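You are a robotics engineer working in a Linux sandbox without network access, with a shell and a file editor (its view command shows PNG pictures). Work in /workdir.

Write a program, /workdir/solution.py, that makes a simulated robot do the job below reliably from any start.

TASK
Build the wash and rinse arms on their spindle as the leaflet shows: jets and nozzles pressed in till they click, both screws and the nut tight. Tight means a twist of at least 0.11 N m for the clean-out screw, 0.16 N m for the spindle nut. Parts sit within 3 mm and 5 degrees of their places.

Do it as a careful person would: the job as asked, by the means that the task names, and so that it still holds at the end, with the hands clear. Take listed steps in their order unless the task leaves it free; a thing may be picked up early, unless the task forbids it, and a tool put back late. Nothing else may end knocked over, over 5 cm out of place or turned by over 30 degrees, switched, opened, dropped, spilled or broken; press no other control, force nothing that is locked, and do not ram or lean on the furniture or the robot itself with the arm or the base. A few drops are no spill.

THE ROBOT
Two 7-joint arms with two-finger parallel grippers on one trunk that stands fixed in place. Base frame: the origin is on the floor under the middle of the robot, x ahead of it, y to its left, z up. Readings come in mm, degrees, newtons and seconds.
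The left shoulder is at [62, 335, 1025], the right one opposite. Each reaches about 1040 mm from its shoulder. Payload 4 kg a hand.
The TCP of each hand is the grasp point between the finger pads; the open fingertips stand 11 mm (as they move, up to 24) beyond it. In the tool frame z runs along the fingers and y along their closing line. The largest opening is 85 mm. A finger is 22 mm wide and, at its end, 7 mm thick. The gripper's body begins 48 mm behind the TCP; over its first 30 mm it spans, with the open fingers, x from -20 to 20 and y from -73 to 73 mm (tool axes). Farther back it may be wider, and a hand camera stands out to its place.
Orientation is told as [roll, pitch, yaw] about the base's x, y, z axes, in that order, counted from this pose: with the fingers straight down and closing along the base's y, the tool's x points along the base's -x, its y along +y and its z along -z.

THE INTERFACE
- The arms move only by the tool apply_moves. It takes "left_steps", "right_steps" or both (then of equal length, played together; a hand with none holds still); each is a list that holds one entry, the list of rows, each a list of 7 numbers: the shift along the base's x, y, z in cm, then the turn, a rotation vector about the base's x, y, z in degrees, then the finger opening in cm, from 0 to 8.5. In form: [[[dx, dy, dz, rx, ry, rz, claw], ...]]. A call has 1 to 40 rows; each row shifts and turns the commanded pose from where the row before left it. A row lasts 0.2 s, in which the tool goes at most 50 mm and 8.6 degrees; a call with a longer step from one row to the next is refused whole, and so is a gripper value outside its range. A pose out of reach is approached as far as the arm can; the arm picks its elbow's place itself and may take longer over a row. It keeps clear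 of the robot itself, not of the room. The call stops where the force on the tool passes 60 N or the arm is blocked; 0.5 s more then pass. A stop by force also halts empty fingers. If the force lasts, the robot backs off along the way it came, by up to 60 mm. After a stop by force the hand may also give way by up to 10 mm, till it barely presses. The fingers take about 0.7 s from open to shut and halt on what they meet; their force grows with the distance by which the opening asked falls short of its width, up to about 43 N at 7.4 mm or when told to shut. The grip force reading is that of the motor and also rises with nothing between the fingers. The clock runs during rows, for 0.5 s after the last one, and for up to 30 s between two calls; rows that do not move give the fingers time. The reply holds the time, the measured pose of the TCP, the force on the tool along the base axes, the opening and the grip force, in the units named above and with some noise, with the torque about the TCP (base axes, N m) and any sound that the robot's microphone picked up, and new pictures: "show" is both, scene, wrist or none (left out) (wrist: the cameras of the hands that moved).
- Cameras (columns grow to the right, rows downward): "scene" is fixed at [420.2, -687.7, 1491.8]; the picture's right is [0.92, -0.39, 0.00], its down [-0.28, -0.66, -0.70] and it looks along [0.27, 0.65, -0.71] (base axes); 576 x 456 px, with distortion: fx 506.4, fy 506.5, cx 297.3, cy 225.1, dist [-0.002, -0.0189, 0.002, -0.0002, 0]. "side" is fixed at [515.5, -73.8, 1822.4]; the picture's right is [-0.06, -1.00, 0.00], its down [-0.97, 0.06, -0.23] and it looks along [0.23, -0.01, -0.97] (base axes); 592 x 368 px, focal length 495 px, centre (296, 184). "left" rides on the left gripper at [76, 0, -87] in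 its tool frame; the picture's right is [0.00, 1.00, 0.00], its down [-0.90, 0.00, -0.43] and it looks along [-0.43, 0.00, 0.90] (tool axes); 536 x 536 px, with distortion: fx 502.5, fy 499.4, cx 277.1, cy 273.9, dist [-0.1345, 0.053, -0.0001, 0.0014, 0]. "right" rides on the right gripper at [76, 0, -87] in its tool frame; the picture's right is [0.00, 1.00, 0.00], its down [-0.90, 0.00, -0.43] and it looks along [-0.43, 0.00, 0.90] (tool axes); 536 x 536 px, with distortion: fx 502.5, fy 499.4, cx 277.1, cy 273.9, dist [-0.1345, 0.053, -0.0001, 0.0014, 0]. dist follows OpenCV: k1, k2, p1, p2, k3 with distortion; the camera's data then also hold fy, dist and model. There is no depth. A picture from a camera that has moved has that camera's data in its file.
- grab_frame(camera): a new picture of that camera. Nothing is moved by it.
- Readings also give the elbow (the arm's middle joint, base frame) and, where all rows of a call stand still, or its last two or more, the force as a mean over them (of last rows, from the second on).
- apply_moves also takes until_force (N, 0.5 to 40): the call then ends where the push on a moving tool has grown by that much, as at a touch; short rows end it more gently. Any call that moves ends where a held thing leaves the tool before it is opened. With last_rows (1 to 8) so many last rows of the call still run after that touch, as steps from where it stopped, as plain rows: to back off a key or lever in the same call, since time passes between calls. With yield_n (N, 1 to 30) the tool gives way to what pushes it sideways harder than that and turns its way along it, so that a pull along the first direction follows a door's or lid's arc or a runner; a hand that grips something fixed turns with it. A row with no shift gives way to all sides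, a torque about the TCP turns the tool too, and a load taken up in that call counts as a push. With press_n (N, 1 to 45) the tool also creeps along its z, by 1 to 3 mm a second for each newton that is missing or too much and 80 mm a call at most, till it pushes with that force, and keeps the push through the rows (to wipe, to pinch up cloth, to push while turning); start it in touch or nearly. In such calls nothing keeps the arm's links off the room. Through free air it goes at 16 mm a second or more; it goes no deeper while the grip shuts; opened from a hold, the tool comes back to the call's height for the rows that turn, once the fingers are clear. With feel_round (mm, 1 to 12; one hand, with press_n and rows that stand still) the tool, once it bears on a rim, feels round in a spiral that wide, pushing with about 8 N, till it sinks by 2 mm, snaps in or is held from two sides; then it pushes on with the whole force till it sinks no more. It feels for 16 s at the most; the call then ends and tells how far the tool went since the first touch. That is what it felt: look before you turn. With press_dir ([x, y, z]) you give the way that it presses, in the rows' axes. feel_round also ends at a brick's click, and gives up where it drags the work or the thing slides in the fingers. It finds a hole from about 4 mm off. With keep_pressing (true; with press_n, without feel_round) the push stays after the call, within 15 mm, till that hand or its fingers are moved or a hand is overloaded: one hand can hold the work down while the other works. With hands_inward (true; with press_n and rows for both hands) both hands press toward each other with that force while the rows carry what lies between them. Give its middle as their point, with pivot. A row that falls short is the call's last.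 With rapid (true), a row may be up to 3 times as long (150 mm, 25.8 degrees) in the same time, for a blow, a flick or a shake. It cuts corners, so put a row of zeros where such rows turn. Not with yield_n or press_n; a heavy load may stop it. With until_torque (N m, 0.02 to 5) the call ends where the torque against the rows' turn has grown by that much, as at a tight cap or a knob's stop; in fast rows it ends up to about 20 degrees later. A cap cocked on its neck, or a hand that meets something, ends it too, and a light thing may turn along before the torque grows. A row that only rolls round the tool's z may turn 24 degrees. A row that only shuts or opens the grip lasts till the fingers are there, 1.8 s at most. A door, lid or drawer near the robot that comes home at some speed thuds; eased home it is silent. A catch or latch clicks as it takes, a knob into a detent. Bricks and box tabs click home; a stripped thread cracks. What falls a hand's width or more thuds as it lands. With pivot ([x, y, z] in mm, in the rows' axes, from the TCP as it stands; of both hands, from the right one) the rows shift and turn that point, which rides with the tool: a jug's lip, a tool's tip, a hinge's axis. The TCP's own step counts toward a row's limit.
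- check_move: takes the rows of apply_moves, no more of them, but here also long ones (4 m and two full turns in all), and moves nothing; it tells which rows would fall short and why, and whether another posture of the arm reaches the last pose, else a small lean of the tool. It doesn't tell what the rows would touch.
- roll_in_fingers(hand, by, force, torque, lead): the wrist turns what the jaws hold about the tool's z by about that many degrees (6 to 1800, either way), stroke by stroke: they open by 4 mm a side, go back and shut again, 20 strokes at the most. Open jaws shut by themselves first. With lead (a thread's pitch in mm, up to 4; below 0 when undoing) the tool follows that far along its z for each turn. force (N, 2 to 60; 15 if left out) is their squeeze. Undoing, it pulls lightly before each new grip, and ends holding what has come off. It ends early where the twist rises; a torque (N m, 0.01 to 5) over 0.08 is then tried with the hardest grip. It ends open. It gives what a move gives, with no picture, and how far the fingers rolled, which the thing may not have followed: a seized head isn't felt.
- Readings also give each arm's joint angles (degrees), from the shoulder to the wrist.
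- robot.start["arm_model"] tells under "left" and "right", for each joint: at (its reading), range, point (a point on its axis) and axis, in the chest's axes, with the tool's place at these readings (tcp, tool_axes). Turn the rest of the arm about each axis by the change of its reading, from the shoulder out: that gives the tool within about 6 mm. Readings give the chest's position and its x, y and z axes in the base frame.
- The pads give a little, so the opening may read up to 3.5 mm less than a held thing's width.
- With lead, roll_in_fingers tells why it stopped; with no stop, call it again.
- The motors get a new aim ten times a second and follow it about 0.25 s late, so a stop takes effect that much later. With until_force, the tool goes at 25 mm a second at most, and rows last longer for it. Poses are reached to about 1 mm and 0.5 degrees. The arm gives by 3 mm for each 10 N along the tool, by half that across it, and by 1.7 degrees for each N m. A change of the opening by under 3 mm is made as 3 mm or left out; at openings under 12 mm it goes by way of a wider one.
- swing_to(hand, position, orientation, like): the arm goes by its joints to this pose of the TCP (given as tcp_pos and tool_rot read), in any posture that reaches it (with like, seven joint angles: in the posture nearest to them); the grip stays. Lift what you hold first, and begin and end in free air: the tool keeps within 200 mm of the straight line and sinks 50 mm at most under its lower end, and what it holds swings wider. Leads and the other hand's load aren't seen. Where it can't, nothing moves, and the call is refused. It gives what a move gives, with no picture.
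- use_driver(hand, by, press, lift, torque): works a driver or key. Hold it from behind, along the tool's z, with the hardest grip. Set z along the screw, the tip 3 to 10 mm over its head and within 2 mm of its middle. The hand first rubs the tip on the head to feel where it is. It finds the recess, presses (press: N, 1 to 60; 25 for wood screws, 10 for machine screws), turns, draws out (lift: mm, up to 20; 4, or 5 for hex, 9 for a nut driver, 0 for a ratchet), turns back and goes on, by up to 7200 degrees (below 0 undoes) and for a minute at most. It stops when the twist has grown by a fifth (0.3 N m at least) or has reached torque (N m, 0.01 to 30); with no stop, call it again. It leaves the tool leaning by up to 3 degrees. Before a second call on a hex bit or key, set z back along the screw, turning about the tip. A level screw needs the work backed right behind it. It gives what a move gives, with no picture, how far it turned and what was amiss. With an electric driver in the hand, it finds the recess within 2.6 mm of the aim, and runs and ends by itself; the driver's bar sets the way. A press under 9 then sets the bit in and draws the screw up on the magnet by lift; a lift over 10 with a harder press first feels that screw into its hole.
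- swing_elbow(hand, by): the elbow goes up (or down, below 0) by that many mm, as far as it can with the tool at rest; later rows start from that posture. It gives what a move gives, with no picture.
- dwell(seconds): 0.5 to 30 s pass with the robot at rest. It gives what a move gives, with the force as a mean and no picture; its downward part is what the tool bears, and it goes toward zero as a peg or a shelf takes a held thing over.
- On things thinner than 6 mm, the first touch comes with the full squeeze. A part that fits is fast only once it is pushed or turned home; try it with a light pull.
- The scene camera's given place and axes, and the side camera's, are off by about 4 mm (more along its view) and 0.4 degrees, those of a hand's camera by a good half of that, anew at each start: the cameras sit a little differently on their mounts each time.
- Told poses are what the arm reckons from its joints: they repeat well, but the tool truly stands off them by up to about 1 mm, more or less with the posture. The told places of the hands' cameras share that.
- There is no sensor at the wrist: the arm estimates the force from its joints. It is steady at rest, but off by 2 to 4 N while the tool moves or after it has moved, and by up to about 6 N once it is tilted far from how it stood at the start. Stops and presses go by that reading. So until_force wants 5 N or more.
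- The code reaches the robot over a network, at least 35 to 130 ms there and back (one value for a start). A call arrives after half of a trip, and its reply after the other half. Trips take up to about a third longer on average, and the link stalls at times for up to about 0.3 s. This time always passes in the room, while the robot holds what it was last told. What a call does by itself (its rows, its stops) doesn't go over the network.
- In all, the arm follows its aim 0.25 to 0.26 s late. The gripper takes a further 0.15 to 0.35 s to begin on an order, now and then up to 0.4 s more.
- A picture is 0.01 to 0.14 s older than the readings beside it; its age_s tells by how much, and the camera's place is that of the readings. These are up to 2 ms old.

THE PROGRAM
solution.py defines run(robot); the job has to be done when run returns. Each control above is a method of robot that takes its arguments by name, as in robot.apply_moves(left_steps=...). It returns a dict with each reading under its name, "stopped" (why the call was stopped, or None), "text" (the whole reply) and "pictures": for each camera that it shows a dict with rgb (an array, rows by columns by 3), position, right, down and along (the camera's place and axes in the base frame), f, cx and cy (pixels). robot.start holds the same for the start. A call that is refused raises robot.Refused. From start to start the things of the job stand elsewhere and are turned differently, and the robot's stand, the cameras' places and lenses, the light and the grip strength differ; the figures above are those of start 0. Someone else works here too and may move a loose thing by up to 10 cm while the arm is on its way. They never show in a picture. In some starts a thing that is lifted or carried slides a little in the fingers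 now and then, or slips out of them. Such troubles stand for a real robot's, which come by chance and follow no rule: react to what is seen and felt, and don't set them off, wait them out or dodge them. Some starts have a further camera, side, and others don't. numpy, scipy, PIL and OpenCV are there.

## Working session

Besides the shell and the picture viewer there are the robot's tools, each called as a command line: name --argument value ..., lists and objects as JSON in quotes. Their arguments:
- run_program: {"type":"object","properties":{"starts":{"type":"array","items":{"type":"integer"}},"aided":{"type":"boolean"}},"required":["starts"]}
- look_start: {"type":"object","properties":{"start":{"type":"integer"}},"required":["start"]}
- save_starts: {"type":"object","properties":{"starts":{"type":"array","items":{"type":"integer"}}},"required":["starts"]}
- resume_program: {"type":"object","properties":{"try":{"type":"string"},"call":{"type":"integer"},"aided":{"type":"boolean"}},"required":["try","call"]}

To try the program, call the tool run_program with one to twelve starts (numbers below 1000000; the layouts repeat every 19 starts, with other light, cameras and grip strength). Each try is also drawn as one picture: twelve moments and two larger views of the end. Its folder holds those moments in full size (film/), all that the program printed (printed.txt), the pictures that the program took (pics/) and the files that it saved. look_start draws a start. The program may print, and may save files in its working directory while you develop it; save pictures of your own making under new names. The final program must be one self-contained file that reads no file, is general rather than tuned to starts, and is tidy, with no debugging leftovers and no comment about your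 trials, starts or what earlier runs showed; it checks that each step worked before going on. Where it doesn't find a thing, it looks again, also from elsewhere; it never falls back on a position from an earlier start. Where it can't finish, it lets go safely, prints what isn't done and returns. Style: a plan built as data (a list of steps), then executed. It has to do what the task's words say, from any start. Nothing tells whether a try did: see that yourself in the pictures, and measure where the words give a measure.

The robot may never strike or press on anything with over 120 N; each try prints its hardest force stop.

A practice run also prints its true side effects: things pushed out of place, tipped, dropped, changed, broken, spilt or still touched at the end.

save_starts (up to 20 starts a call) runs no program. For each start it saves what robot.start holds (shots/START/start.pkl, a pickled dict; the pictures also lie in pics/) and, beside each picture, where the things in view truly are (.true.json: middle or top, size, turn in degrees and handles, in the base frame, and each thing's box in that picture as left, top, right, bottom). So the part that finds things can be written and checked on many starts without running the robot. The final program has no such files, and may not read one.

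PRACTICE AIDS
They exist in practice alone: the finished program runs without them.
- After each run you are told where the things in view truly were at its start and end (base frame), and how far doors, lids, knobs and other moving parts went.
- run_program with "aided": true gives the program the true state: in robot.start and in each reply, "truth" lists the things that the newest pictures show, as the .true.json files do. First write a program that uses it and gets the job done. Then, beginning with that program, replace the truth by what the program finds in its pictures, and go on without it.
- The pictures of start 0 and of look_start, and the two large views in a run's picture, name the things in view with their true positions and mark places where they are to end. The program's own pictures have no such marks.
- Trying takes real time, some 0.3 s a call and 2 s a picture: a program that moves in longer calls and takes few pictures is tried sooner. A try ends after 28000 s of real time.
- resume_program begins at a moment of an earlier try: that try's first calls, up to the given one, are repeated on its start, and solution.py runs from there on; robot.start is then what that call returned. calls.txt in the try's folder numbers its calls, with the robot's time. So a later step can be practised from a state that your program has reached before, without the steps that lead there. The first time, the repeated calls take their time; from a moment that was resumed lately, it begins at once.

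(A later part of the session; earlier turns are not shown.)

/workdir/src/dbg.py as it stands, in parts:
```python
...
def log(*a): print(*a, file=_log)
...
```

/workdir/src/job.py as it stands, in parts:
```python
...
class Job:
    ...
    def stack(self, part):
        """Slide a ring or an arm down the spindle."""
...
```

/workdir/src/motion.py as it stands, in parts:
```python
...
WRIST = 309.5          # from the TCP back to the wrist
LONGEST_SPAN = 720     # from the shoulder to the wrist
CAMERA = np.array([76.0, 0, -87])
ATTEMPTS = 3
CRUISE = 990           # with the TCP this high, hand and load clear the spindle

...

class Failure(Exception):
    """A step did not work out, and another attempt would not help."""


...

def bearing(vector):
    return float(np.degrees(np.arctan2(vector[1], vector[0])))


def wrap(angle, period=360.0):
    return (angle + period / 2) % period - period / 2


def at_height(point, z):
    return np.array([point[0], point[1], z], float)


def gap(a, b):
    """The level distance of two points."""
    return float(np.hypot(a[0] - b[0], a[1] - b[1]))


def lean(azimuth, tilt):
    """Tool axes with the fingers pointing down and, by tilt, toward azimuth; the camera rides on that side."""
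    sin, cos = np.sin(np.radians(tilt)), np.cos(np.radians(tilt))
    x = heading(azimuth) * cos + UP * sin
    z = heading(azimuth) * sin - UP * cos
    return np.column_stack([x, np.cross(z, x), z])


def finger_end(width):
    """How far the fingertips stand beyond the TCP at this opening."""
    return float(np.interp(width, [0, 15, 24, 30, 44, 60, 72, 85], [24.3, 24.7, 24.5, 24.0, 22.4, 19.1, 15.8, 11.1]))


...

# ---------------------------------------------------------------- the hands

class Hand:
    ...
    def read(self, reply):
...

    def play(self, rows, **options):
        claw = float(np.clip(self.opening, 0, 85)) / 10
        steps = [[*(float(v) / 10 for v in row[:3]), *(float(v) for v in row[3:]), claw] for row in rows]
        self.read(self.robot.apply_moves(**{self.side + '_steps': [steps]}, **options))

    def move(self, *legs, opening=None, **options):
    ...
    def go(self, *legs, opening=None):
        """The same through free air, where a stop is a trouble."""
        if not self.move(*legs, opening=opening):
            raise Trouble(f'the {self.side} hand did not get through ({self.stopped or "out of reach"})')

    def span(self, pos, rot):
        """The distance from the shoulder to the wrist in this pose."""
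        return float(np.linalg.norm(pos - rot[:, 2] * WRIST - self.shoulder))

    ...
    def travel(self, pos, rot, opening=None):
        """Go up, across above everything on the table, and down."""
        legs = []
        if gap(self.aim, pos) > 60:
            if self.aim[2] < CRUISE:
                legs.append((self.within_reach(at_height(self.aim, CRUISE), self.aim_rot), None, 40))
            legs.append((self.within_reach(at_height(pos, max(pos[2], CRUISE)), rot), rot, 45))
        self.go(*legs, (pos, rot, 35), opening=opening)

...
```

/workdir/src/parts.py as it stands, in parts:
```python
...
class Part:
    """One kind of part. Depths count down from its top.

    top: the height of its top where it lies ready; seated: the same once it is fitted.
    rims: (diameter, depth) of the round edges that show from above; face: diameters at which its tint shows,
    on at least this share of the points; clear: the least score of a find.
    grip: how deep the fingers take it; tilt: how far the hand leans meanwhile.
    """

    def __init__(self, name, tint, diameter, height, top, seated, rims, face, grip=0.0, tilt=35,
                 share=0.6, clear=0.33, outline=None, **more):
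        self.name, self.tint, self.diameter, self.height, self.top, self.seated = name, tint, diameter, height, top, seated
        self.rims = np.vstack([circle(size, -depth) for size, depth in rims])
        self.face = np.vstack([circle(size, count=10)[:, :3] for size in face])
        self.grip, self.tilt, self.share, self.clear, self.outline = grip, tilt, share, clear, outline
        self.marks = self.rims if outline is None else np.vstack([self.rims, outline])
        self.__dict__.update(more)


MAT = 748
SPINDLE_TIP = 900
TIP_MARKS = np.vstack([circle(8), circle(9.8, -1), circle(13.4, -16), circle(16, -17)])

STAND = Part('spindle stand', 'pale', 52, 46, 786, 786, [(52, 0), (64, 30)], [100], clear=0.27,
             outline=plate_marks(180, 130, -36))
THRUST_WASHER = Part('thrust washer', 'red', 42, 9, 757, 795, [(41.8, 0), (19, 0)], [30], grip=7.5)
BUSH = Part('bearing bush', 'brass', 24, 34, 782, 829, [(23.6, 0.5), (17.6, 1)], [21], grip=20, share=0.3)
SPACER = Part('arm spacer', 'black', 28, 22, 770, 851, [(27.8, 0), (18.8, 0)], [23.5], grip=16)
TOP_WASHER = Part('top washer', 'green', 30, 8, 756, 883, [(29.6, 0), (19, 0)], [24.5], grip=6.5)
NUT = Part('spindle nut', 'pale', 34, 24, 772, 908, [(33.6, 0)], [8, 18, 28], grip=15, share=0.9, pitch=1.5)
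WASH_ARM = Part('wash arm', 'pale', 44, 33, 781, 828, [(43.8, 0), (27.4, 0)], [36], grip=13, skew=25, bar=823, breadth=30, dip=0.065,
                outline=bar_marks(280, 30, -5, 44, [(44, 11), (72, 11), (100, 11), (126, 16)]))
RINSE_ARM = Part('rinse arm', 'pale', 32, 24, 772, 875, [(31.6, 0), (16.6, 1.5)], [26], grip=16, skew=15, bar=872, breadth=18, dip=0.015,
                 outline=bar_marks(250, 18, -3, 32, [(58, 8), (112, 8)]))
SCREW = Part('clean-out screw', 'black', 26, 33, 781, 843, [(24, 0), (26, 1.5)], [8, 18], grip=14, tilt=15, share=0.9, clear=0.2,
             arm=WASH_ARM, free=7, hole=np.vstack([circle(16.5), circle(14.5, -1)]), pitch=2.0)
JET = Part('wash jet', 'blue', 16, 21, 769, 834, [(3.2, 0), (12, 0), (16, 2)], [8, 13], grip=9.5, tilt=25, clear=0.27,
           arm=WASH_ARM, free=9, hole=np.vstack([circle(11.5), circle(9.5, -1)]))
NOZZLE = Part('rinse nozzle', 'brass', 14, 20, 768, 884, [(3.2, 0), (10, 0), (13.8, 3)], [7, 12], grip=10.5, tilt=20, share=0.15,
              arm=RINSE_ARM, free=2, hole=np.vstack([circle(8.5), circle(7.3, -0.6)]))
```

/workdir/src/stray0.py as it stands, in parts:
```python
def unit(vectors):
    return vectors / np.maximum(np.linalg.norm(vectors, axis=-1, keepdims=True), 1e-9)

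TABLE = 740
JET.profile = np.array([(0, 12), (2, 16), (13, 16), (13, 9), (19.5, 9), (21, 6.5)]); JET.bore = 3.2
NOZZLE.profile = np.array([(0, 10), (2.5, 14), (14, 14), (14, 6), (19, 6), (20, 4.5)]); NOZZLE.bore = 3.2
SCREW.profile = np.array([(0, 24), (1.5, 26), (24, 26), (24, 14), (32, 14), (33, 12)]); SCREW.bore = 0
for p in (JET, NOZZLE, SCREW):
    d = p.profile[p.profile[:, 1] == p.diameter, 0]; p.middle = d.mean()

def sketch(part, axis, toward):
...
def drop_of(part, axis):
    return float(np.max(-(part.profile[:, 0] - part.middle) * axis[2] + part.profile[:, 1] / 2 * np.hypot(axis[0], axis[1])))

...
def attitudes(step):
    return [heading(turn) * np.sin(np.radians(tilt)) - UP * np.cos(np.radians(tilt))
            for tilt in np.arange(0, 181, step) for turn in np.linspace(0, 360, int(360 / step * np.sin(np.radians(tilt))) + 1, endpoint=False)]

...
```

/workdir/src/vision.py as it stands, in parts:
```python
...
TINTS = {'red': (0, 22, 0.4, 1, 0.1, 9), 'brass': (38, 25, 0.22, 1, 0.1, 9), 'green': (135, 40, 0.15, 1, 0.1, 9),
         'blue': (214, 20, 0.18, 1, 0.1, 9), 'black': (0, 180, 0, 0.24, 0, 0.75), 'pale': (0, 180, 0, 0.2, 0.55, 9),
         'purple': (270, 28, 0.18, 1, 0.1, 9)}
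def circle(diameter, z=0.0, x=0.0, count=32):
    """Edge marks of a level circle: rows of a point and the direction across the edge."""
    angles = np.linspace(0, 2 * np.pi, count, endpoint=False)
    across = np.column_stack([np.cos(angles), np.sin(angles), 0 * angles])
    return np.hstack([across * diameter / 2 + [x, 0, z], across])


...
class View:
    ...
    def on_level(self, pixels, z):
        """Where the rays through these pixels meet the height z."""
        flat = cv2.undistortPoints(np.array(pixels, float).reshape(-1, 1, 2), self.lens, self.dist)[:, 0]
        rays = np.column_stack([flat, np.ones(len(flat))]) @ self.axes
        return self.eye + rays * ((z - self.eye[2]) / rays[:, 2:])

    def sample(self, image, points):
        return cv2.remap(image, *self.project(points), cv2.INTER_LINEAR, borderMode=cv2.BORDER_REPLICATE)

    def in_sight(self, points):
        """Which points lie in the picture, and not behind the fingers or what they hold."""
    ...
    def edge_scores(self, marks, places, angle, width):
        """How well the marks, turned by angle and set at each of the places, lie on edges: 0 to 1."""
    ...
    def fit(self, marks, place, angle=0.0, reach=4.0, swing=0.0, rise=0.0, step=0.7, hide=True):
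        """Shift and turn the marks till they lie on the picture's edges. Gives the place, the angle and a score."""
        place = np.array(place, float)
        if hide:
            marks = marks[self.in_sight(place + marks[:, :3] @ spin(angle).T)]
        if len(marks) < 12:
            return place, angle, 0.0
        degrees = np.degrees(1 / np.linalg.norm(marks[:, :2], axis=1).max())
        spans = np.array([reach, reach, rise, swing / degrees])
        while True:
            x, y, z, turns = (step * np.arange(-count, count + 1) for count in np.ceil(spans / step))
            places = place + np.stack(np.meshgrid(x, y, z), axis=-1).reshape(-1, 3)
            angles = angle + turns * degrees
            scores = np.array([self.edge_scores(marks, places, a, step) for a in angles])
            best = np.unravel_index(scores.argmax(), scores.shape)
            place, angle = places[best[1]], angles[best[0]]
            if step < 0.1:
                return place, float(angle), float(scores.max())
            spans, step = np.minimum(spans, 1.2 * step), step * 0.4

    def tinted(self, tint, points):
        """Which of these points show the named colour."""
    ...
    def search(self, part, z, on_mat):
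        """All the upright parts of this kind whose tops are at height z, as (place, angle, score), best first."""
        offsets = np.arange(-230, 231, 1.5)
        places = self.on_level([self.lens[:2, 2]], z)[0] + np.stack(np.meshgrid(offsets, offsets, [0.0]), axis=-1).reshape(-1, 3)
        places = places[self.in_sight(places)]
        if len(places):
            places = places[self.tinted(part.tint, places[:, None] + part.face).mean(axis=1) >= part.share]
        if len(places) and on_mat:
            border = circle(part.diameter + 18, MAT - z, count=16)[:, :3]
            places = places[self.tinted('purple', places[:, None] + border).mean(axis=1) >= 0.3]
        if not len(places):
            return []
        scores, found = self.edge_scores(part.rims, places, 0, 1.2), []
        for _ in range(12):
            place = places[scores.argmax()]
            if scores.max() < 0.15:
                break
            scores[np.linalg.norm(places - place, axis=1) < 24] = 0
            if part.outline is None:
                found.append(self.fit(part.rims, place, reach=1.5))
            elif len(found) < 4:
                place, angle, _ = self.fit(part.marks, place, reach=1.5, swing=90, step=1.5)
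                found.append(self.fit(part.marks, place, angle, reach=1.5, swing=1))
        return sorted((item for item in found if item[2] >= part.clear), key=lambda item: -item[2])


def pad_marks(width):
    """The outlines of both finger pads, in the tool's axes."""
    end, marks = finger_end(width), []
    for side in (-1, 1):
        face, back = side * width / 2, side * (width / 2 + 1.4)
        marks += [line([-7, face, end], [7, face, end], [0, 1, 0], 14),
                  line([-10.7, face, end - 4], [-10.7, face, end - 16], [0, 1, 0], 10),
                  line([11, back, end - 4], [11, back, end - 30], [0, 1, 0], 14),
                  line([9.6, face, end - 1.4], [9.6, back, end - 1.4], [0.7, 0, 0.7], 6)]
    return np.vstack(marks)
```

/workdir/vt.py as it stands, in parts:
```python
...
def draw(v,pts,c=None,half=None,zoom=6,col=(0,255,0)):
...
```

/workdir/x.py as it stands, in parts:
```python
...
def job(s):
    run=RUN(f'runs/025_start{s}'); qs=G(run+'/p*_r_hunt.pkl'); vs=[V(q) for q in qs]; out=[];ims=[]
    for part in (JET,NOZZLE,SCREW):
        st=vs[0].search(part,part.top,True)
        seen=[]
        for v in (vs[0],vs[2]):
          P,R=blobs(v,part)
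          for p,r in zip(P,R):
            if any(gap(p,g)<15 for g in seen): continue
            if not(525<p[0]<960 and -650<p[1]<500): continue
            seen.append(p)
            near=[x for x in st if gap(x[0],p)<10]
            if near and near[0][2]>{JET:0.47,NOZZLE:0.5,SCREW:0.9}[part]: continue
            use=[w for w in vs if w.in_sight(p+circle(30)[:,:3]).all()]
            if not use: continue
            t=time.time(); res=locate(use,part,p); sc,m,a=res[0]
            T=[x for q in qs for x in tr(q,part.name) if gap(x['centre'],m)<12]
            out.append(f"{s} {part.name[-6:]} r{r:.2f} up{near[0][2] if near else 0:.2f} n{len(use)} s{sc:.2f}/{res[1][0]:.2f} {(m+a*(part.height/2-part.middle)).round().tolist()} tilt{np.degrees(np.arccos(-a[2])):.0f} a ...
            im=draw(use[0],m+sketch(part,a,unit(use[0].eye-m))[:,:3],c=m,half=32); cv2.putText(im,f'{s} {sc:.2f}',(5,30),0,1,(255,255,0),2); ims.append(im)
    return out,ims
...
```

View /workdir/v/m.png

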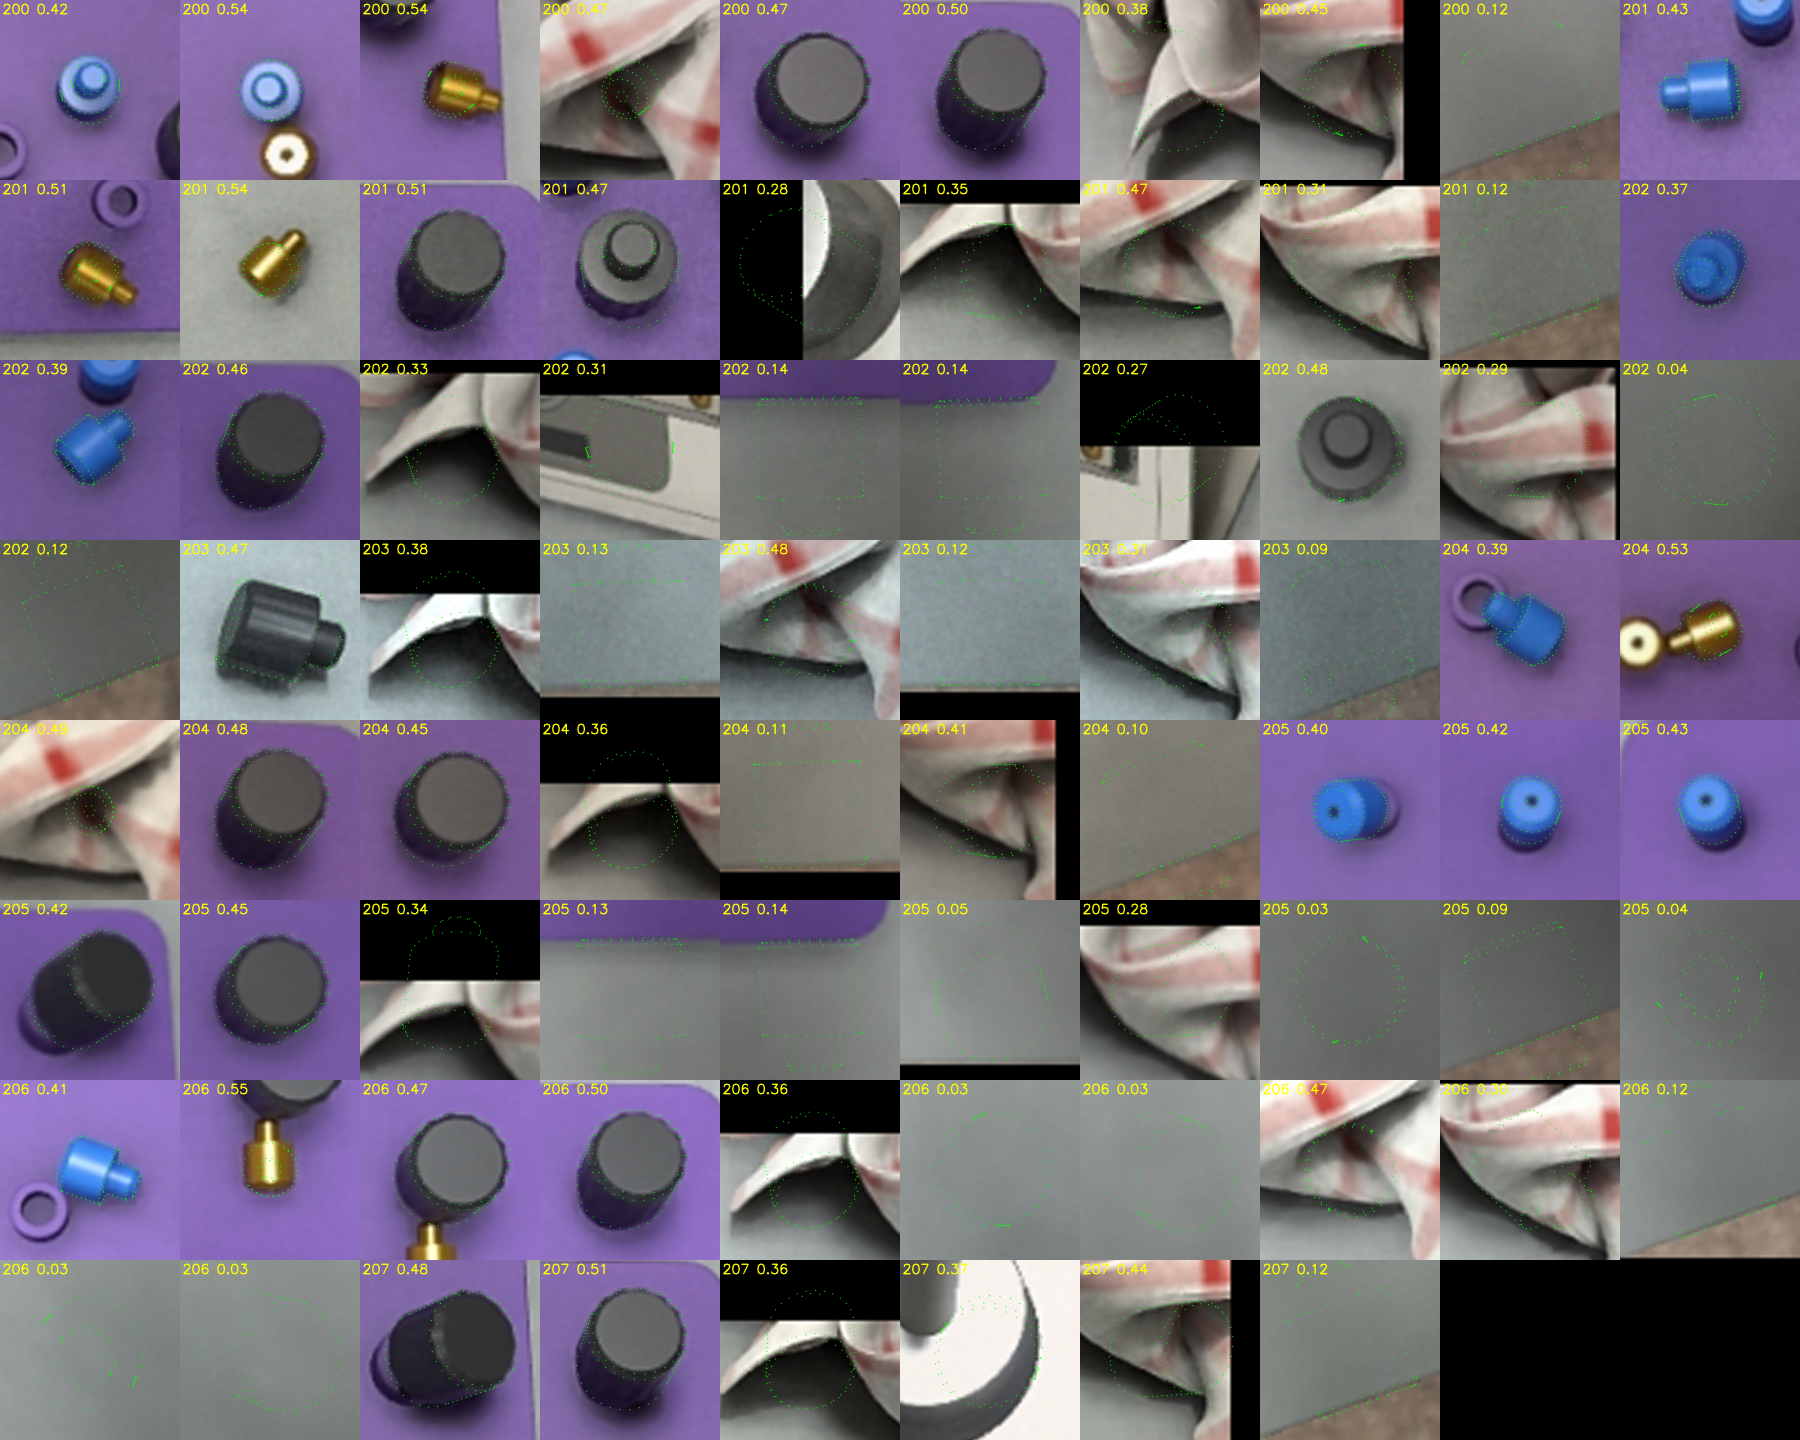

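```bash
cd /workdir && for s in 100 101 102 103 104 105 106 107; do echo $s $(grep -hE '^(lowered|nut entered|seen)' runs/024_start$s/log.txt | sed -E 's/lowered /| /; s/seen [a-z ]* ([0-9.]+) ([0-9.]{4}).*/(\1 \2)/'); done
cat >> src/stray0.py <<'E'

def within(part, axis, points):
    depth = points @ axis
    radius = np.interp(depth + part.middle, part.profile[:, 0], part.profile[:, 1] / 2, 0, 0)
    return np.linalg.norm(points - depth[..., None] * axis, axis=-1) < radius - 0.05

def shadow(part, axis, toward):
    steps = np.arange(-12, 13) * part.diameter / 10
    side = unit(np.cross(toward, [0, 1, 0]))
    points = (steps[:, None, None] * side + steps[:, None] * np.cross(toward, side)).reshape(-1, 3)
    return points[within(part, axis, points[:, None] + steps[:, None] * toward).any(axis=1)]

def mask(self, tint):
    hsv = cv2.cvtColor(self.rgb / 255, cv2.COLOR_RGB2HSV)
    greys = self.rgb[(hsv[..., 1] < 0.2) & (hsv[..., 2] > np.median(hsv[..., 2]) * 0.8)]
    white = np.median(greys, axis=0) if len(greys) > 500 else np.full(3, 190, np.float32)
    hue, saturation, value = cv2.split(cv2.cvtColor(self.rgb / white, cv2.COLOR_RGB2HSV))
    middle, spread, least, most, darkest, lightest = TINTS[tint]
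    match = (np.abs(wrap(hue - middle)) <= spread) & (saturation >= least) & (saturation * value <= most * (value + 0.1))
    return (match & (value >= darkest) & (value <= lightest)).astype(np.float32)

WEIGHT = {'brass': 1.0, 'blue': 0.4, 'black': 0.15}
def locate(views, part, place):
    masks = [cv2.GaussianBlur(cv2.morphologyEx(mask(view, part.tint), cv2.MORPH_CLOSE, cv2.getStructuringElement(cv2.MORPH_ELLIPSE, (7, 7))), (0, 0), 1) for view in views]
    def best(axis, places, width):
        scores = 0; ed = 0
        for view, m in zip(views, masks):
            toward = unit(view.eye - place)
            ed = ed + view.edge_scores(sketch(part, axis, toward), places, 0, width)
            scores = scores + (view.sample(m, places[:, None] + shadow(part, axis, toward)) - 0.4).sum(axis=1) / 60
        total = ed + scores * WEIGHT[part.tint]; i = total.argmax()
        return total[i] / len(views), places[i], axis, ed[i] / len(views), scores[i] / len(views)
    def grid(level, upright):
        return np.stack(np.meshgrid(level, level, upright), axis=-1).reshape(-1, 3)
    size = part.diameter / 16
    shifts = grid(np.arange(-3, 4) * 1.7 * size, np.arange(0, 19, 3.0))
    found = sorted((best(axis, at_height(place, TABLE + drop_of(part, axis)) + shifts, 1.2 * size) for axis in attitudes(22.5)), key=lambda f: -f[0])
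    starts = []
    for f in found:
        if all(f[2] @ g[2] < 0.8 for g in starts): starts.append(f)
    results = []
    for score, middle, axis, *_ in starts[:3]:
        for step in (1.0, 0.6, 0.35, 0.2):
            side = unit(np.cross(axis, [0.1, 0.01, 1]))
            shifts = grid(step * size * np.arange(-2, 3), step * size * np.arange(-2, 3))
            score, middle, axis, *more = max((best(unit(axis + 0.16 * step * (a * side + b * np.cross(axis, side))), middle + shifts, 0.8 * step * size)
                                       for a in (-1, 0, 1) for b in (-1, 0, 1)), key=lambda f: f[0])
        results.append((score, middle, axis, *more))
    return sorted(results, key=lambda f: -f[0])
E
python - <<'E'
s=open('x.py').read()
s=s.replace("525<p[0]<960","525<p[0]<900").replace("if near and near[0][2]>{JET:0.47,NOZZLE:0.5,SCREW:0.9}[part]: continue","""if near and near[0][2]>{JET:0.45,NOZZLE:0.56,SCREW:0.435}[part]: continue
            if v.fit(circle(part.diameter),p,reach=3,step=1.0)[2]<0.2: continue""").replace("sc,m,a=res[0]","sc,m,a,e,g=res[0]").replace("s{sc:.2f}/{res[1][0]:.2f}","s{sc:.2f}/{res[1][0]:.2f} e{e:.2f} g{g:.2f}").replace("Pool(8)","Pool(2)").replace("10,180","12,150")
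open('x.py','w').write(s)
E
time python x.py
```

```text
100 | 0.5 (0.3 0.51) | -0.3 (0.1 0.53) | 0.2 (1.0 0.40) | 0.0 (0.3 0.44) | 2.3 (1.0 0.28) | 0.1 (1.0 0.54) nut entered 8.9
101 | -0.1 (0.0 0.50) | 0.0 (0.2 0.51) | -0.1 (1.0 0.38) | 0.1 (0.1 0.40) | -0.2 (1.0 0.31) | 0.3 (1.0 0.57) nut entered 9.1
102 | 0.4 (0.0 0.54) | 0.2 (0.1 0.55) | 0.0 (1.0 0.45) | 0.2 (0.2 0.48) | -0.2 (1.0 0.32)
103 | 0.3 (0.0 0.47) | 0.3 (0.0 0.49) | 0.4 (1.0 0.34) | -0.1 (0.1 0.41) | 0.2 (1.0 0.27) | -0.1 (1.0 0.52) nut entered 9.0
104 | 0.0 (0.1 0.53) | -0.1 (0.0 0.52) | -0.2 (1.0 0.44) | 0.0 (0.2 0.45) | 3.1 | 3.2 | 2.5 (1.0 0.28)
105 | -0.3 (0.3 0.55) | -0.3 (0.2 0.54) | 0.0 (1.0 0.50)
106 | 0.0 (0.2 0.57) | 0.1 (0.3 0.56) | 0.0 (1.0 0.42)
107 | 0.3 (0.1 0.50) | 0.0 (0.2 0.52) | 0.0 (1.0 0.38)
200 sh jet r0.63 up0.41 n1 s0.83/0.73 e0.56 g0.67 [678, -311, 748] tilt176 az-145 low736.7 1s T[677, -311, 758] 180
200 nozzle r0.63 up0.49 n2 s1.24/1.21 e0.52 g0.72 [695, -444, 754] tilt95 az-107 low746.7 2s 
201 sh jet r0.65 up0.34 n2 s0.79/0.71 e0.43 g0.92 [766, -298, 756] tilt89 az95 low747.8 2s T[767, -297, 756] 90
201 nozzle r0.65 up0.47 n1 s1.32/1.26 e0.50 g0.82 [639, -410, 747] tilt101 az-124 low738.8 1s 
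201 nozzle r0.61 up0.00 n1 s1.53/1.48 e0.49 g1.03 [737, -546, 746] tilt100 az-63 low738.1 1s 
201  screw r0.61 up0.43 n3 s0.56/0.50 e0.47 g0.56 [757, -381, 763] tilt179 az90 low746.7 3s T[758, -379, 764] 180
201  screw r0.53 up0.00 n2 s0.36/0.33 e0.27 g0.59 [731, -133, 752] tilt50 az-34 low737.2 2s 
202 sh jet r0.67 up0.28 n1 s0.69/0.69 e0.36 g0.82 [726, -365, 755] tilt29 az-38 low744.0 1s 
202 sh jet r0.62 up0.32 n2 s0.76/0.69 e0.38 g0.94 [767, -361, 755] tilt90 az-47 low746.7 2s 
202  screw r0.69 up0.00 n1 s0.60/0.56 e0.48 g0.79 [726, -560, 776] tilt10 az-36 low758.8 1s 
203 nozzle r0.60 up0.50 n2 s1.28/1.25 e0.48 g0.80 [632, -430, 756] tilt102 az146 low747.2 2s 
203 nozzle r0.50 up0.52 n1 s1.28/1.28 e0.57 g0.71 [682, -336, 747] tilt168 az55 low736.6 1s 
203  screw r0.70 up0.00 n2 s0.64/0.58 e0.47 g1.11 [851, -507, 752] tilt97 az-108 low736.8 2s 
204 sh jet r0.67 up0.00 n1 s0.77/0.76 e0.37 g1.01 [722, -331, 754] tilt121 az60 low742.5 1s T[720, -331, 759] 113
204 nozzle r0.53 up0.46 n1 s1.26/1.26 e0.53 g0.74 [664, -387, 747] tilt164 az-66 low736.5 1s 
205 sh jet r0.68 up0.35 n1 s0.76/0.71 e0.40 g0.89 [724, -310, 754] tilt32 az-65 low743.8 1s T[723, -312, 762] 33
205  screw r0.66 up0.39 n3 s0.53/0.46 e0.42 g0.70 [791, -422, 768] tilt17 az91 low750.1 3s T[790, -423, 769] 21
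206 sh jet r0.66 up0.35 n2 s0.79/0.69 e0.41 g0.95 [735, -331, 755] tilt92 az-111 low747.0 2s T[735, -332, 756] 90
206 nozzle r0.54 up0.49 n1 s1.36/1.26 e0.51 g0.84 [704, -417, 743] tilt96 az0 low735.7 1s 
207  screw r0.65 up0.40 n3 s0.59/0.41 e0.48 g0.73 [724, -426, 768] tilt19 az103 low750.7 3s T[725, -425, 770] 22
207  screw r0.43 up0.00 n1 s0.34/0.29 e0.37 g-0.22 [746, -131, 775] tilt21 az-0 low757.8 1s 
real	0m22.778s
user	0m40.507s
sys	0m0.330s
```

View /workdir/v/m.png

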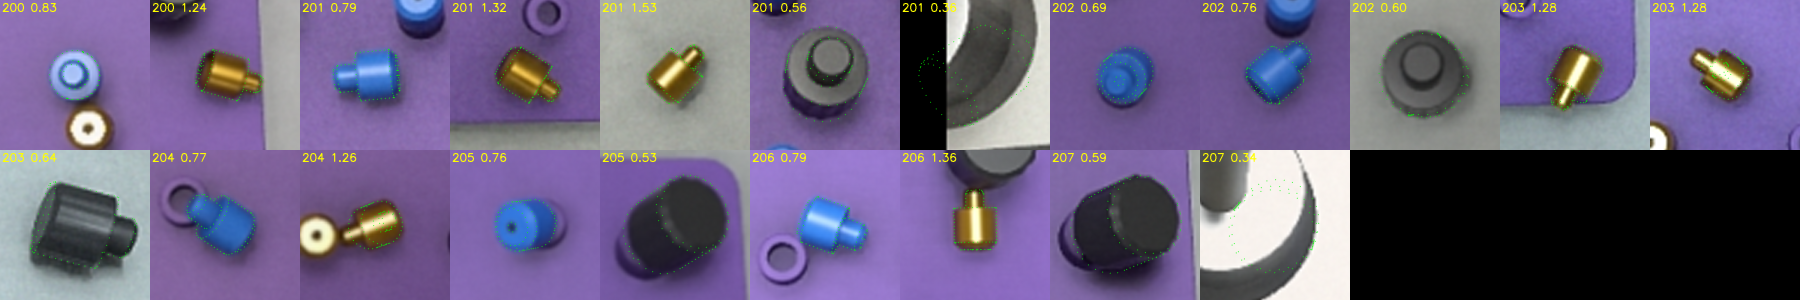

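```bash
cd /workdir && cat >> src/stray0.py <<'E'

def foreground(self):
    ground = np.log(cv2.medianBlur(self.rgb.astype(np.uint8), 91).astype(np.float32) + 25)
    change = cv2.GaussianBlur(self.tones, (0, 0), 0.7) - ground
    light = change.mean(axis=2, keepdims=True)
    # shade keeps the hue of the ground, and makes it a little paler
    shade = np.log((np.exp(ground) - 25) * np.clip((np.exp(self.tones).mean(axis=2, keepdims=True) - 25) / (np.exp(ground).mean(axis=2, keepdims=True) - 24), 0.6, 1.1) + 25)
    return np.clip(np.linalg.norm(cv2.GaussianBlur(self.tones - shade, (0, 0), 0.7), axis=2) / 0.2 - 0.6, 0, 1)
def foreground(self):
    ground = cv2.medianBlur(self.rgb.astype(np.uint8), 91).astype(np.float32) + 1
    shade = np.clip(self.rgb.sum(axis=2, keepdims=True) / ground.sum(axis=2, keepdims=True), 0.55, 1.1)
    change = cv2.GaussianBlur(self.tones - np.log(ground * shade + 25), (0, 0), 0.7)
    return np.clip(np.linalg.norm(change, axis=2) / 0.2 - 0.6, 0, 1)
E
python - <<'E'
s=open('src/stray0.py').read()
s=s.replace("masks = [cv2.GaussianBlur(cv2.morphologyEx(mask(view, part.tint), cv2.MORPH_CLOSE, cv2.getStructuringElement(cv2.MORPH_ELLIPSE, (7, 7))), (0, 0), 1) for view in views]","masks = [foreground(view) for view in views]").replace("- 0.4).sum","- 0.6).sum").replace("'black': 0.15}","'black': 0.3}")
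open('src/stray0.py','w').write(s)
s=open('x.py').read()
s=s.replace("ims.append(im)","ims.append(im); w=use[0]; keep=w.rgb; w.rgb=foreground(w)[...,None].repeat(3,2)*255; ims.append(draw(w,m+sketch(part,a,unit(use[0].eye-m))[:,:3],c=m,half=32,col=(255,0,0))); w.rgb=keep")
open('x.py','w').write(s)
E
time python x.py | cut -c1-120
```

```text
200 sh jet r0.63 up0.41 n1 s0.66/0.57 e0.56 g0.26 [678, -311, 748] tilt176 az-153 low737.3 1s T[677, -311, 758] 180
200 nozzle r0.63 up0.49 n2 s1.22/1.18 e0.52 g0.70 [695, -444, 754] tilt94 az-108 low746.8 2s 
201 sh jet r0.65 up0.34 n2 s0.68/0.59 e0.43 g0.64 [766, -298, 756] tilt91 az96 low747.7 2s T[767, -297, 756] 90
201 nozzle r0.65 up0.47 n1 s1.21/1.11 e0.49 g0.71 [639, -410, 749] tilt102 az-124 low740.6 1s 
201 nozzle r0.61 up0.00 n1 s1.19/1.08 e0.51 g0.68 [738, -546, 746] tilt95 az-61 low738.2 1s 
201  screw r0.61 up0.43 n3 s0.52/0.47 e0.48 g0.15 [758, -380, 764] tilt179 az124 low747.0 3s T[758, -379, 764] 180
201  screw r0.53 up0.00 n2 s0.30/0.27 e0.27 g0.08 [736, -136, 753] tilt62 az-20 low737.9 2s 
202 sh jet r0.67 up0.28 n1 s0.60/0.59 e0.35 g0.63 [727, -366, 755] tilt42 az-41 low744.8 1s 
202 sh jet r0.62 up0.32 n2 s0.64/0.57 e0.39 g0.63 [767, -361, 755] tilt91 az-50 low747.1 2s 
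202  screw r0.69 up0.00 n1 s0.36/0.32 e0.48 g-0.39 [726, -559, 776] tilt10 az-25 low758.8 1s 
203 nozzle r0.60 up0.50 n2 s1.19/1.15 e0.49 g0.70 [632, -430, 754] tilt107 az144 low745.3 2s 
203 nozzle r0.50 up0.52 n1 s1.25/1.18 e0.54 g0.71 [683, -334, 748] tilt93 az56 low740.5 1s 
203  screw r0.70 up0.00 n2 s0.57/0.50 e0.47 g0.34 [852, -507, 751] tilt99 az-109 low735.7 2s 
204 sh jet r0.67 up0.00 n1 s0.66/0.65 e0.37 g0.72 [722, -331, 755] tilt127 az63 low743.5 1s T[720, -331, 759] 113
204 nozzle r0.53 up0.46 n1 s1.19/1.16 e0.47 g0.72 [663, -385, 745] tilt98 az107 low737.3 1s 
205 sh jet r0.68 up0.35 n1 s0.66/0.62 e0.40 g0.65 [722, -310, 764] tilt32 az-61 low753.2 1s T[723, -312, 762] 33
205  screw r0.66 up0.39 n3 s0.57/0.52 e0.42 g0.50 [790, -423, 767] tilt14 az99 low749.6 3s T[790, -423, 769] 21
206 sh jet r0.66 up0.35 n2 s0.68/0.58 e0.41 g0.68 [735, -331, 756] tilt93 az-111 low747.2 2s T[735, -332, 756] 90
206 nozzle r0.54 up0.49 n1 s1.19/1.13 e0.47 g0.71 [704, -416, 752] tilt105 az2 low743.3 1s 
207  screw r0.65 up0.40 n3 s0.61/0.44 e0.48 g0.43 [725, -426, 768] tilt19 az103 low750.5 3s T[725, -425, 770] 22
207  screw r0.43 up0.00 n1 s0.23/0.18 e0.34 g-0.35 [743, -132, 773] tilt13 az-1 low755.9 1s 
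real	0m23.476s
user	0m42.176s
sys	0m0.353s
```

View /workdir/v/m.png

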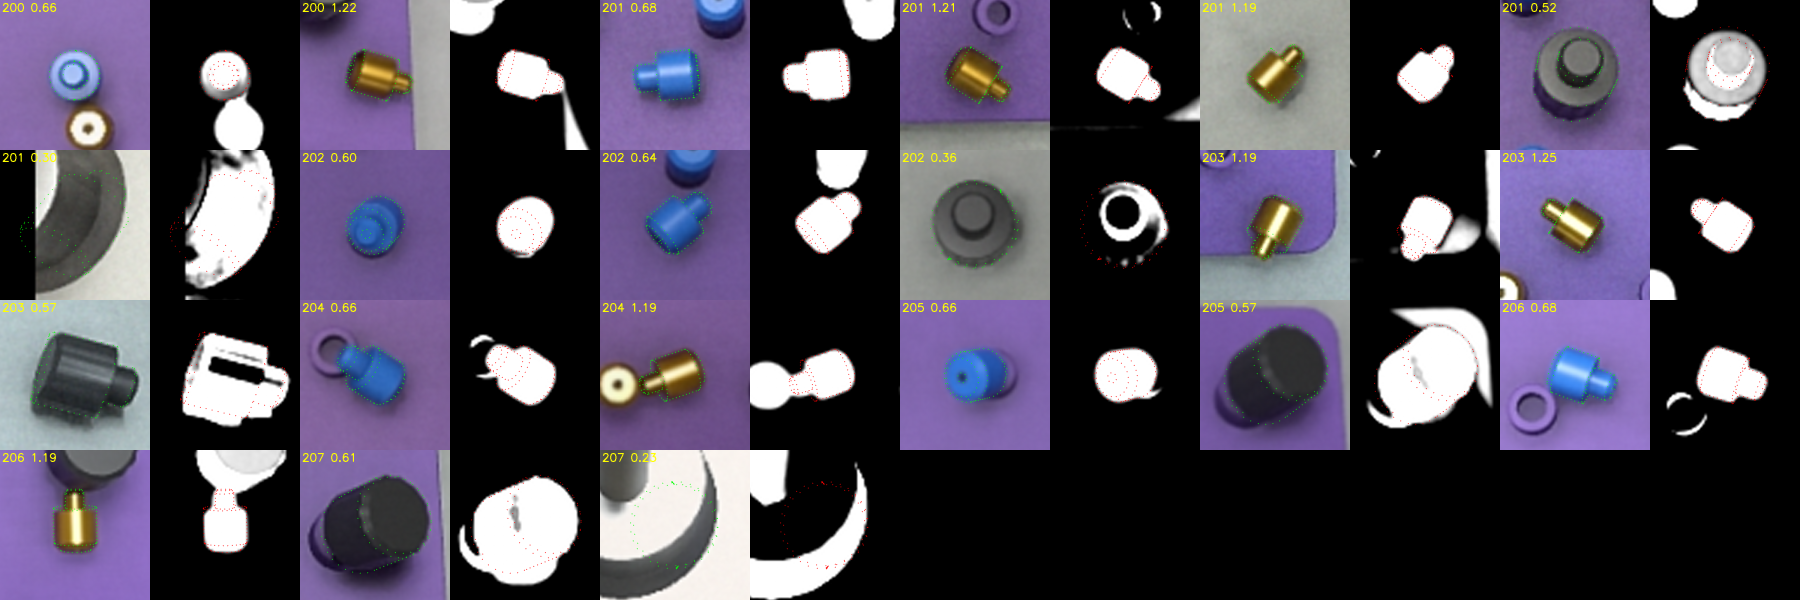

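```bash
cd /workdir && cp -r src src_024 && python - <<'E'
def sub(path, *pairs):
    s=open(path).read()
    for a,b in pairs:
        assert s.count(a)==1,(path,a,s.count(a))
        s=s.replace(a,b)
    open(path,'w').write(s)

sub('src/motion.py',
("ATTEMPTS = 3\n","ATTEMPTS = 6\n"),
('''class Failure(Exception):''','''class Lost(Trouble):
    """A loose part is neither in the fingers nor standing ready."""

    def __init__(self, hand, part, what):
        super().__init__(f'the {part.name} {what}')
        self.hand, self.part = hand, part
        hand.part = None


class Failure(Exception):'''),
('''def bearing(vector):''','''def unit(vectors):
    return vectors / np.maximum(np.linalg.norm(vectors, axis=-1, keepdims=True), 1e-9)


def grid(xs, ys, zs=(0.0,)):
    return np.stack(np.meshgrid(xs, ys, zs), axis=-1).reshape(-1, 3)


def bearing(vector):'''),
('''# ---------------------------------------------------------------- the hands
''','''def hand_points(width):
    """Points on the fingers, the body and the camera of a hand, in the tool's axes."""
    end = finger_end(width)
    fingers = [grid([-half, 0, half], np.outer([-1, 1], [width / 2, width / 2 + thick]).ravel(), [end - back])
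               for back, half, thick in ((0, 11, 7), (10, 11, 8), (22, 11, 10), (35, 14, 17), (50, 18, 30))]
    return np.vstack([*fingers, grid([-20, 20], [-60, -30, 0, 30, 60], [-48, -78]),
                      grid([-42, 0, 42], [-42, 0, 42], [-100, -150, -210, -280]), CAMERA + grid([-24, 24], [-24, 0, 24], [-24, 12])])


def clearance(points, posts):
    """How far each set of points stays clear of posts, which are rows of x, y, top and radius."""
    aside = np.linalg.norm(points[..., None, :2] - posts[:, :2], axis=-1) - posts[:, 3]
    return np.maximum(aside, points[..., None, 2] - posts[:, 2]).min(axis=(-2, -1))


# ---------------------------------------------------------------- the hands
'''),
('''    def play(self, rows, **options):
        claw = float(np.clip(self.opening, 0, 85)) / 10
        steps = [[*(float(v) / 10 for v in row[:3]), *(float(v) for v in row[3:]), claw] for row in rows]
        self.read(self.robot.apply_moves(**{self.side + '_steps': [steps]}, **options))
''','''    def steps(self, rows):
        claw = float(np.clip(self.opening, 0, 85)) / 10
        return {self.side + '_steps': [[[*(float(v) / 10 for v in row[:3]), *(float(v) for v in row[3:]), claw] for row in rows]]}

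    def play(self, rows, **options):
        self.read(self.robot.apply_moves(**self.steps(rows), **options))
        if self.part and 'left the tool' in (self.stopped or ''):
            self.aim, self.aim_rot = self.pos, self.rot
            raise Lost(self, self.part, 'has slipped out of the fingers')

    def can_follow(self, poses):
        """Whether the arm gets through these poses of (TCP place, tool axes)."""
        poses = [(self.aim, self.aim_rot), *poses]
        rows = [np.concatenate([goal - pos, Rotation.from_matrix(goal_rot @ rot.T).as_rotvec(degrees=True)])
                for (pos, rot), (goal, goal_rot) in zip(poses, poses[1:])]
        text = self.robot.check_move(**self.steps(rows))['text']
        log('CHECK', text[:300].replace('\\n', '|'))  #D
        return 'short' not in text and 'out of reach' not in text
'''),
('''        return float(np.linalg.norm(pos - rot[:, 2] * WRIST - self.shoulder))''','''        return np.linalg.norm(pos - rot[:, 2] * WRIST - self.shoulder, axis=-1)'''),
('''        legs = []
        if gap(self.aim, pos) > 60:''','''        if opening not in (None, self.opening) and self.aim[2] < 830:
            self.go((at_height(self.aim, 850), None, 25))
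        legs = []
        if gap(self.aim, pos) > 60:'''),
)

sub('src/vision.py',
("""            x, y, z, turns = (step * np.arange(-count, count + 1) for count in np.ceil(spans / step))
            places = place + np.stack(np.meshgrid(x, y, z), axis=-1).reshape(-1, 3)
""","""            x, y, z, turns = (step * np.arange(-count, count + 1) for count in np.ceil(spans / step))
            places = place + grid(x, y, z)
"""),
("""        places = self.on_level([self.lens[:2, 2]], z)[0] + np.stack(np.meshgrid(offsets, offsets, [0.0]), axis=-1).reshape(-1, 3)
""","""        places = self.on_level([self.lens[:2, 2]], z)[0] + grid(offsets, offsets)
"""),
('''        return sorted((item for item in found if item[2] >= part.clear), key=lambda item: -item[2])

''','''        return sorted((item for item in found if item[2] >= part.clear), key=lambda item: -item[2])

    def blobs(self, part, known):
        """Places low over the table where something of this part's colour and size shows, apart from the known ones."""
        offsets, z = np.arange(-260, 261, 1.5), TABLE + 6 + part.diameter / 2
        places = (self.on_level([self.lens[:2, 2]], z)[0] + grid(offsets, offsets)).reshape(len(offsets), -1, 3)
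        shown = self.tinted(part.tint, places)
        for point, radius in known:
            shown &= np.linalg.norm(places - self.eye - (point - self.eye) * (z - self.eye[2]) / (point[2] - self.eye[2]), axis=-1) > radius
        size = part.diameter / 1.5
        strength = cv2.GaussianBlur(shown * 1.0, (0, 0), 0.3 * size) - cv2.GaussianBlur(shown * 1.0, (0, 0), size)
        peaks = (strength == cv2.dilate(strength, np.ones((int(1.5 * size),) * 2))) & (strength > part.blob) & self.in_sight(places)
        return [place for place in places[peaks] if self.fit(circle(part.diameter), place, reach=part.diameter / 5, step=1.0)[2] > 0.2]

    def foreground(self):
        """How surely each pixel shows something other than the ground round it or a shadow on that: 0 to 1."""
        ground = cv2.medianBlur(self.rgb.astype(np.uint8), 91).astype(np.float32) + 1
        shade = np.clip(self.rgb.sum(axis=2, keepdims=True) / ground.sum(axis=2, keepdims=True), 0.55, 1.1)
        change = cv2.GaussianBlur(self.tones - np.log(ground * shade + 25), (0, 0), 0.7)
        return np.clip(np.linalg.norm(change, axis=2) / 0.2 - 0.6, 0, 1)


def locate(views, part, place):
    """Fit a round part, lying any way, to several pictures. Gives the middle of its head, its axis and an edge score."""
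    masks = [view.foreground() for view in views]
    size = part.diameter / 16

    def best(axis, places, width):
        edges = cover = 0
        for view, mask in zip(views, masks):
            toward = unit(view.eye - place)
            edges = edges + view.edge_scores(part.sketch(axis, toward), places, 0, width)
            cover = cover + (view.sample(mask, places[:, None] + part.shadow(axis, toward)) - 0.6).sum(axis=1) / 60
        scores = edges + cover * part.contrast
        return scores.max(), places[scores.argmax()], axis, edges[scores.argmax()] / len(views)

    def refine(found):
        for step in (1.0, 0.6, 0.35, 0.2):
            _, middle, axis, _ = found
            side = unit(np.cross(axis, [0.1, 0.01, 1]))
            places = middle + grid(*[step * size * np.arange(-2, 3)] * 3)
            found = max((best(unit(axis + 0.16 * step * (a * side + b * np.cross(axis, side))), places, 0.8 * step * size)
                         for a in (-1, 0, 1) for b in (-1, 0, 1)), key=lambda item: item[0])
        return found

    axes = [lean(turn, tilt)[:, 2] for tilt in np.arange(0, 91 if part.two_sided else 181, 22.5)
            for turn in np.linspace(0, 360, int(16 * np.sin(np.radians(tilt))) + 1, endpoint=False)]
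    shifts = grid(*[np.arange(-3, 4) * 1.7 * size] * 2, np.arange(0, 19, 3.0))
    rough = sorted((best(axis, at_height(place, TABLE + part.depth(axis)) + shifts, 1.2 * size) for axis in axes), key=lambda item: -item[0])
    starts = []
    for found in rough:
        if all(found[2] @ start[2] < 0.8 for start in starts):
            starts.append(found)
    return max(map(refine, starts[:3]), key=lambda item: item[0])[1:]

'''))

sub('src/parts.py',
('''    grip: how deep the fingers take it; tilt: how far the hand leans meanwhile.
    """
''','''    grip: how deep the fingers take it; tilt: how far the hand leans meanwhile.
    profile: (depth, diameter) at the corners of its side; bore: the same for its hole's mouth.
    An axis points from the top to the foot, and such places count from the middle of the head.
    """
'''),
('''                 share=0.6, clear=0.33, outline=None, **more):''','''                 share=0.6, clear=0.33, outline=None, profile=None, bore=(0, 0), **more):'''),
('''        self.__dict__.update(more)

''','''        self.profile, self.bore = np.array(profile or [(0, diameter), (height, diameter)], float), bore
        self.middle = self.profile[self.profile[:, 1] == diameter, 0].mean()
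        self.two_sided = profile is None and bore[0] == 0
        self.blob = 0.15 if self.two_sided else 0.3
        self.contrast = {'brass': 1.0, 'black': 0.1, 'pale': 0.1}.get(tint, 0.4)
        self.__dict__.update(more)

    def depth(self, axis):
        """How far its lowest point lies under the middle of its head."""
        return float(np.max((self.middle - self.profile[:, 0]) * axis[2] + self.profile[:, 1] / 2 * np.hypot(*axis[:2])))

    def contains(self, axis, points):
        along = points @ axis
        radius = np.linalg.norm(points - along[..., None] * axis, axis=-1)
        inside = radius < np.interp(along + self.middle, self.profile[:, 0], self.profile[:, 1] / 2, 0, 0) - 0.05
        return inside & (radius > self.two_sided * self.bore[1] / 2)

    def sketch(self, axis, toward):
        """Marks on the edges that show to an eye in that direction."""
        side = unit(np.cross(axis, toward + 1e-4))
        points, tangents = [], []
        for depth, diameter in [*self.profile, self.bore]:
            angles = np.linspace(0, 2 * np.pi, int(30 * diameter / self.diameter), endpoint=False)[:, None]
            outward = np.cos(angles) * side + np.sin(angles) * np.cross(axis, side)
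            points.append(axis * (depth - self.middle) + outward * diameter / 2)
            tangents.append(np.cross(axis, outward))
        depths = np.arange(1, self.height, self.diameter / 12)[:, None]
        for way in (-0.5, 0.5):
            points.append(axis * (depths - self.middle) + way * side * np.interp(depths, *self.profile.T))
            tangents.append(axis + 0 * depths)
        points, tangents = np.vstack(points), np.vstack(tangents)
        hidden = self.contains(axis, points[:, None] + np.outer([0.5, 1.5, 3, 5, 8, 12, 17], toward)).any(axis=1)
        return np.hstack([points, unit(np.cross(tangents, toward))])[~hidden]

    def shadow(self, axis, toward):
        """Points that fill its outline for an eye in that direction."""
        steps = np.arange(-12, 13) * self.diameter / 10
        side = unit(np.cross(toward, [0, 1, 0]))
        points = grid(steps, steps) @ np.array([side, np.cross(toward, side), toward])
        return points[self.contains(axis, points[:, None] + np.outer(steps, toward)).any(axis=1)]

'''),
("MAT = 748\n","TABLE, MAT = 740, 748\n"),
("[30], grip=7.5)","[30], grip=7.5, bore=(0, 19))"),
("grip=20, share=0.3)","grip=20, share=0.3, bore=(0, 17.6))"),
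("[23.5], grip=16)","[23.5], grip=16, bore=(0, 18.8))"),
("[24.5], grip=6.5)","[24.5], grip=6.5, bore=(0, 19))"),
("share=0.9, pitch=1.5)","share=0.9, bore=(24, 11), pitch=1.5)"),
("""clear=0.2,
""","""clear=0.2,
             profile=[(0, 24), (1.5, 26), (24, 26), (24, 14), (32, 14), (33, 12)],
"""),
("""clear=0.27,
           arm""","""clear=0.27,
           profile=[(0, 12), (2, 16), (13, 16), (13, 9), (19.5, 9), (21, 6.5)], bore=(0, 3.2),
           arm"""),
("""share=0.15,
""","""share=0.15,
              profile=[(0, 10), (2.5, 14), (14, 14), (14, 6), (19, 6), (20, 4.5)], bore=(0, 3.2),
"""),
)
open('src/parts.py','a').write('''KITS = {'left': (THRUST_WASHER, BUSH, WASH_ARM, SPACER, RINSE_ARM, TOP_WASHER, NUT), 'right': (SCREW, JET, NOZZLE)}


# ---------------------------------------------------------------- standing a part up

def grips(hand, part, middle, axis, floor, posts):
    """The ways to take a part across its head, as (cost, TCP place, tool axes), cheapest first."""
    end, found = finger_end(part.diameter), []
    points = np.vstack([hand_points(part.diameter + 8), hand_points(part.diameter)[:12]])
    holds = grid(np.arange(-7.5, 8, 1.5), [0], end - np.array([1.5, 3, 4.5, 7]))
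    for azimuth in bearing(axis) + np.arange(0, 360, 15):
        for tilt in range(5, 65, 5):
            z = lean(azimuth, tilt)[:, 2]
            across = np.cross(axis, z)
            if np.linalg.norm(across) < 0.05 or abs(unit(across)[2]) > 0.3:
                continue
            for y in (unit(across), -unit(across)):
                rot = np.column_stack([np.cross(y, z), y, z])
                places = middle - axis * (part.profile[-1, 1] < part.diameter) * 1.5 - holds @ rot.T
                clouds = places[:, None] + points @ rot.T
                fine = (clouds[..., 2].min(axis=1) > floor + 0.8) & (clouds[:, -24 - 12:-24, 2].min(axis=1) > floor) & (hand.span(places, rot) < LONGEST_SPAN)
                if fine.any():
                    costs = (2 * np.maximum(3 - clearance(clouds[fine], posts), 0) + 15 * abs(y[2])
                             + 0.25 * np.abs(holds[fine, 0]) + 6 / (end - holds[fine, 2]))
                    found += [(cost, place, rot) for cost, place in zip(costs, places[fine]) if cost < 16]
    return sorted(found, key=lambda item: item[0])
''')
E
```

```text
(no output)
```

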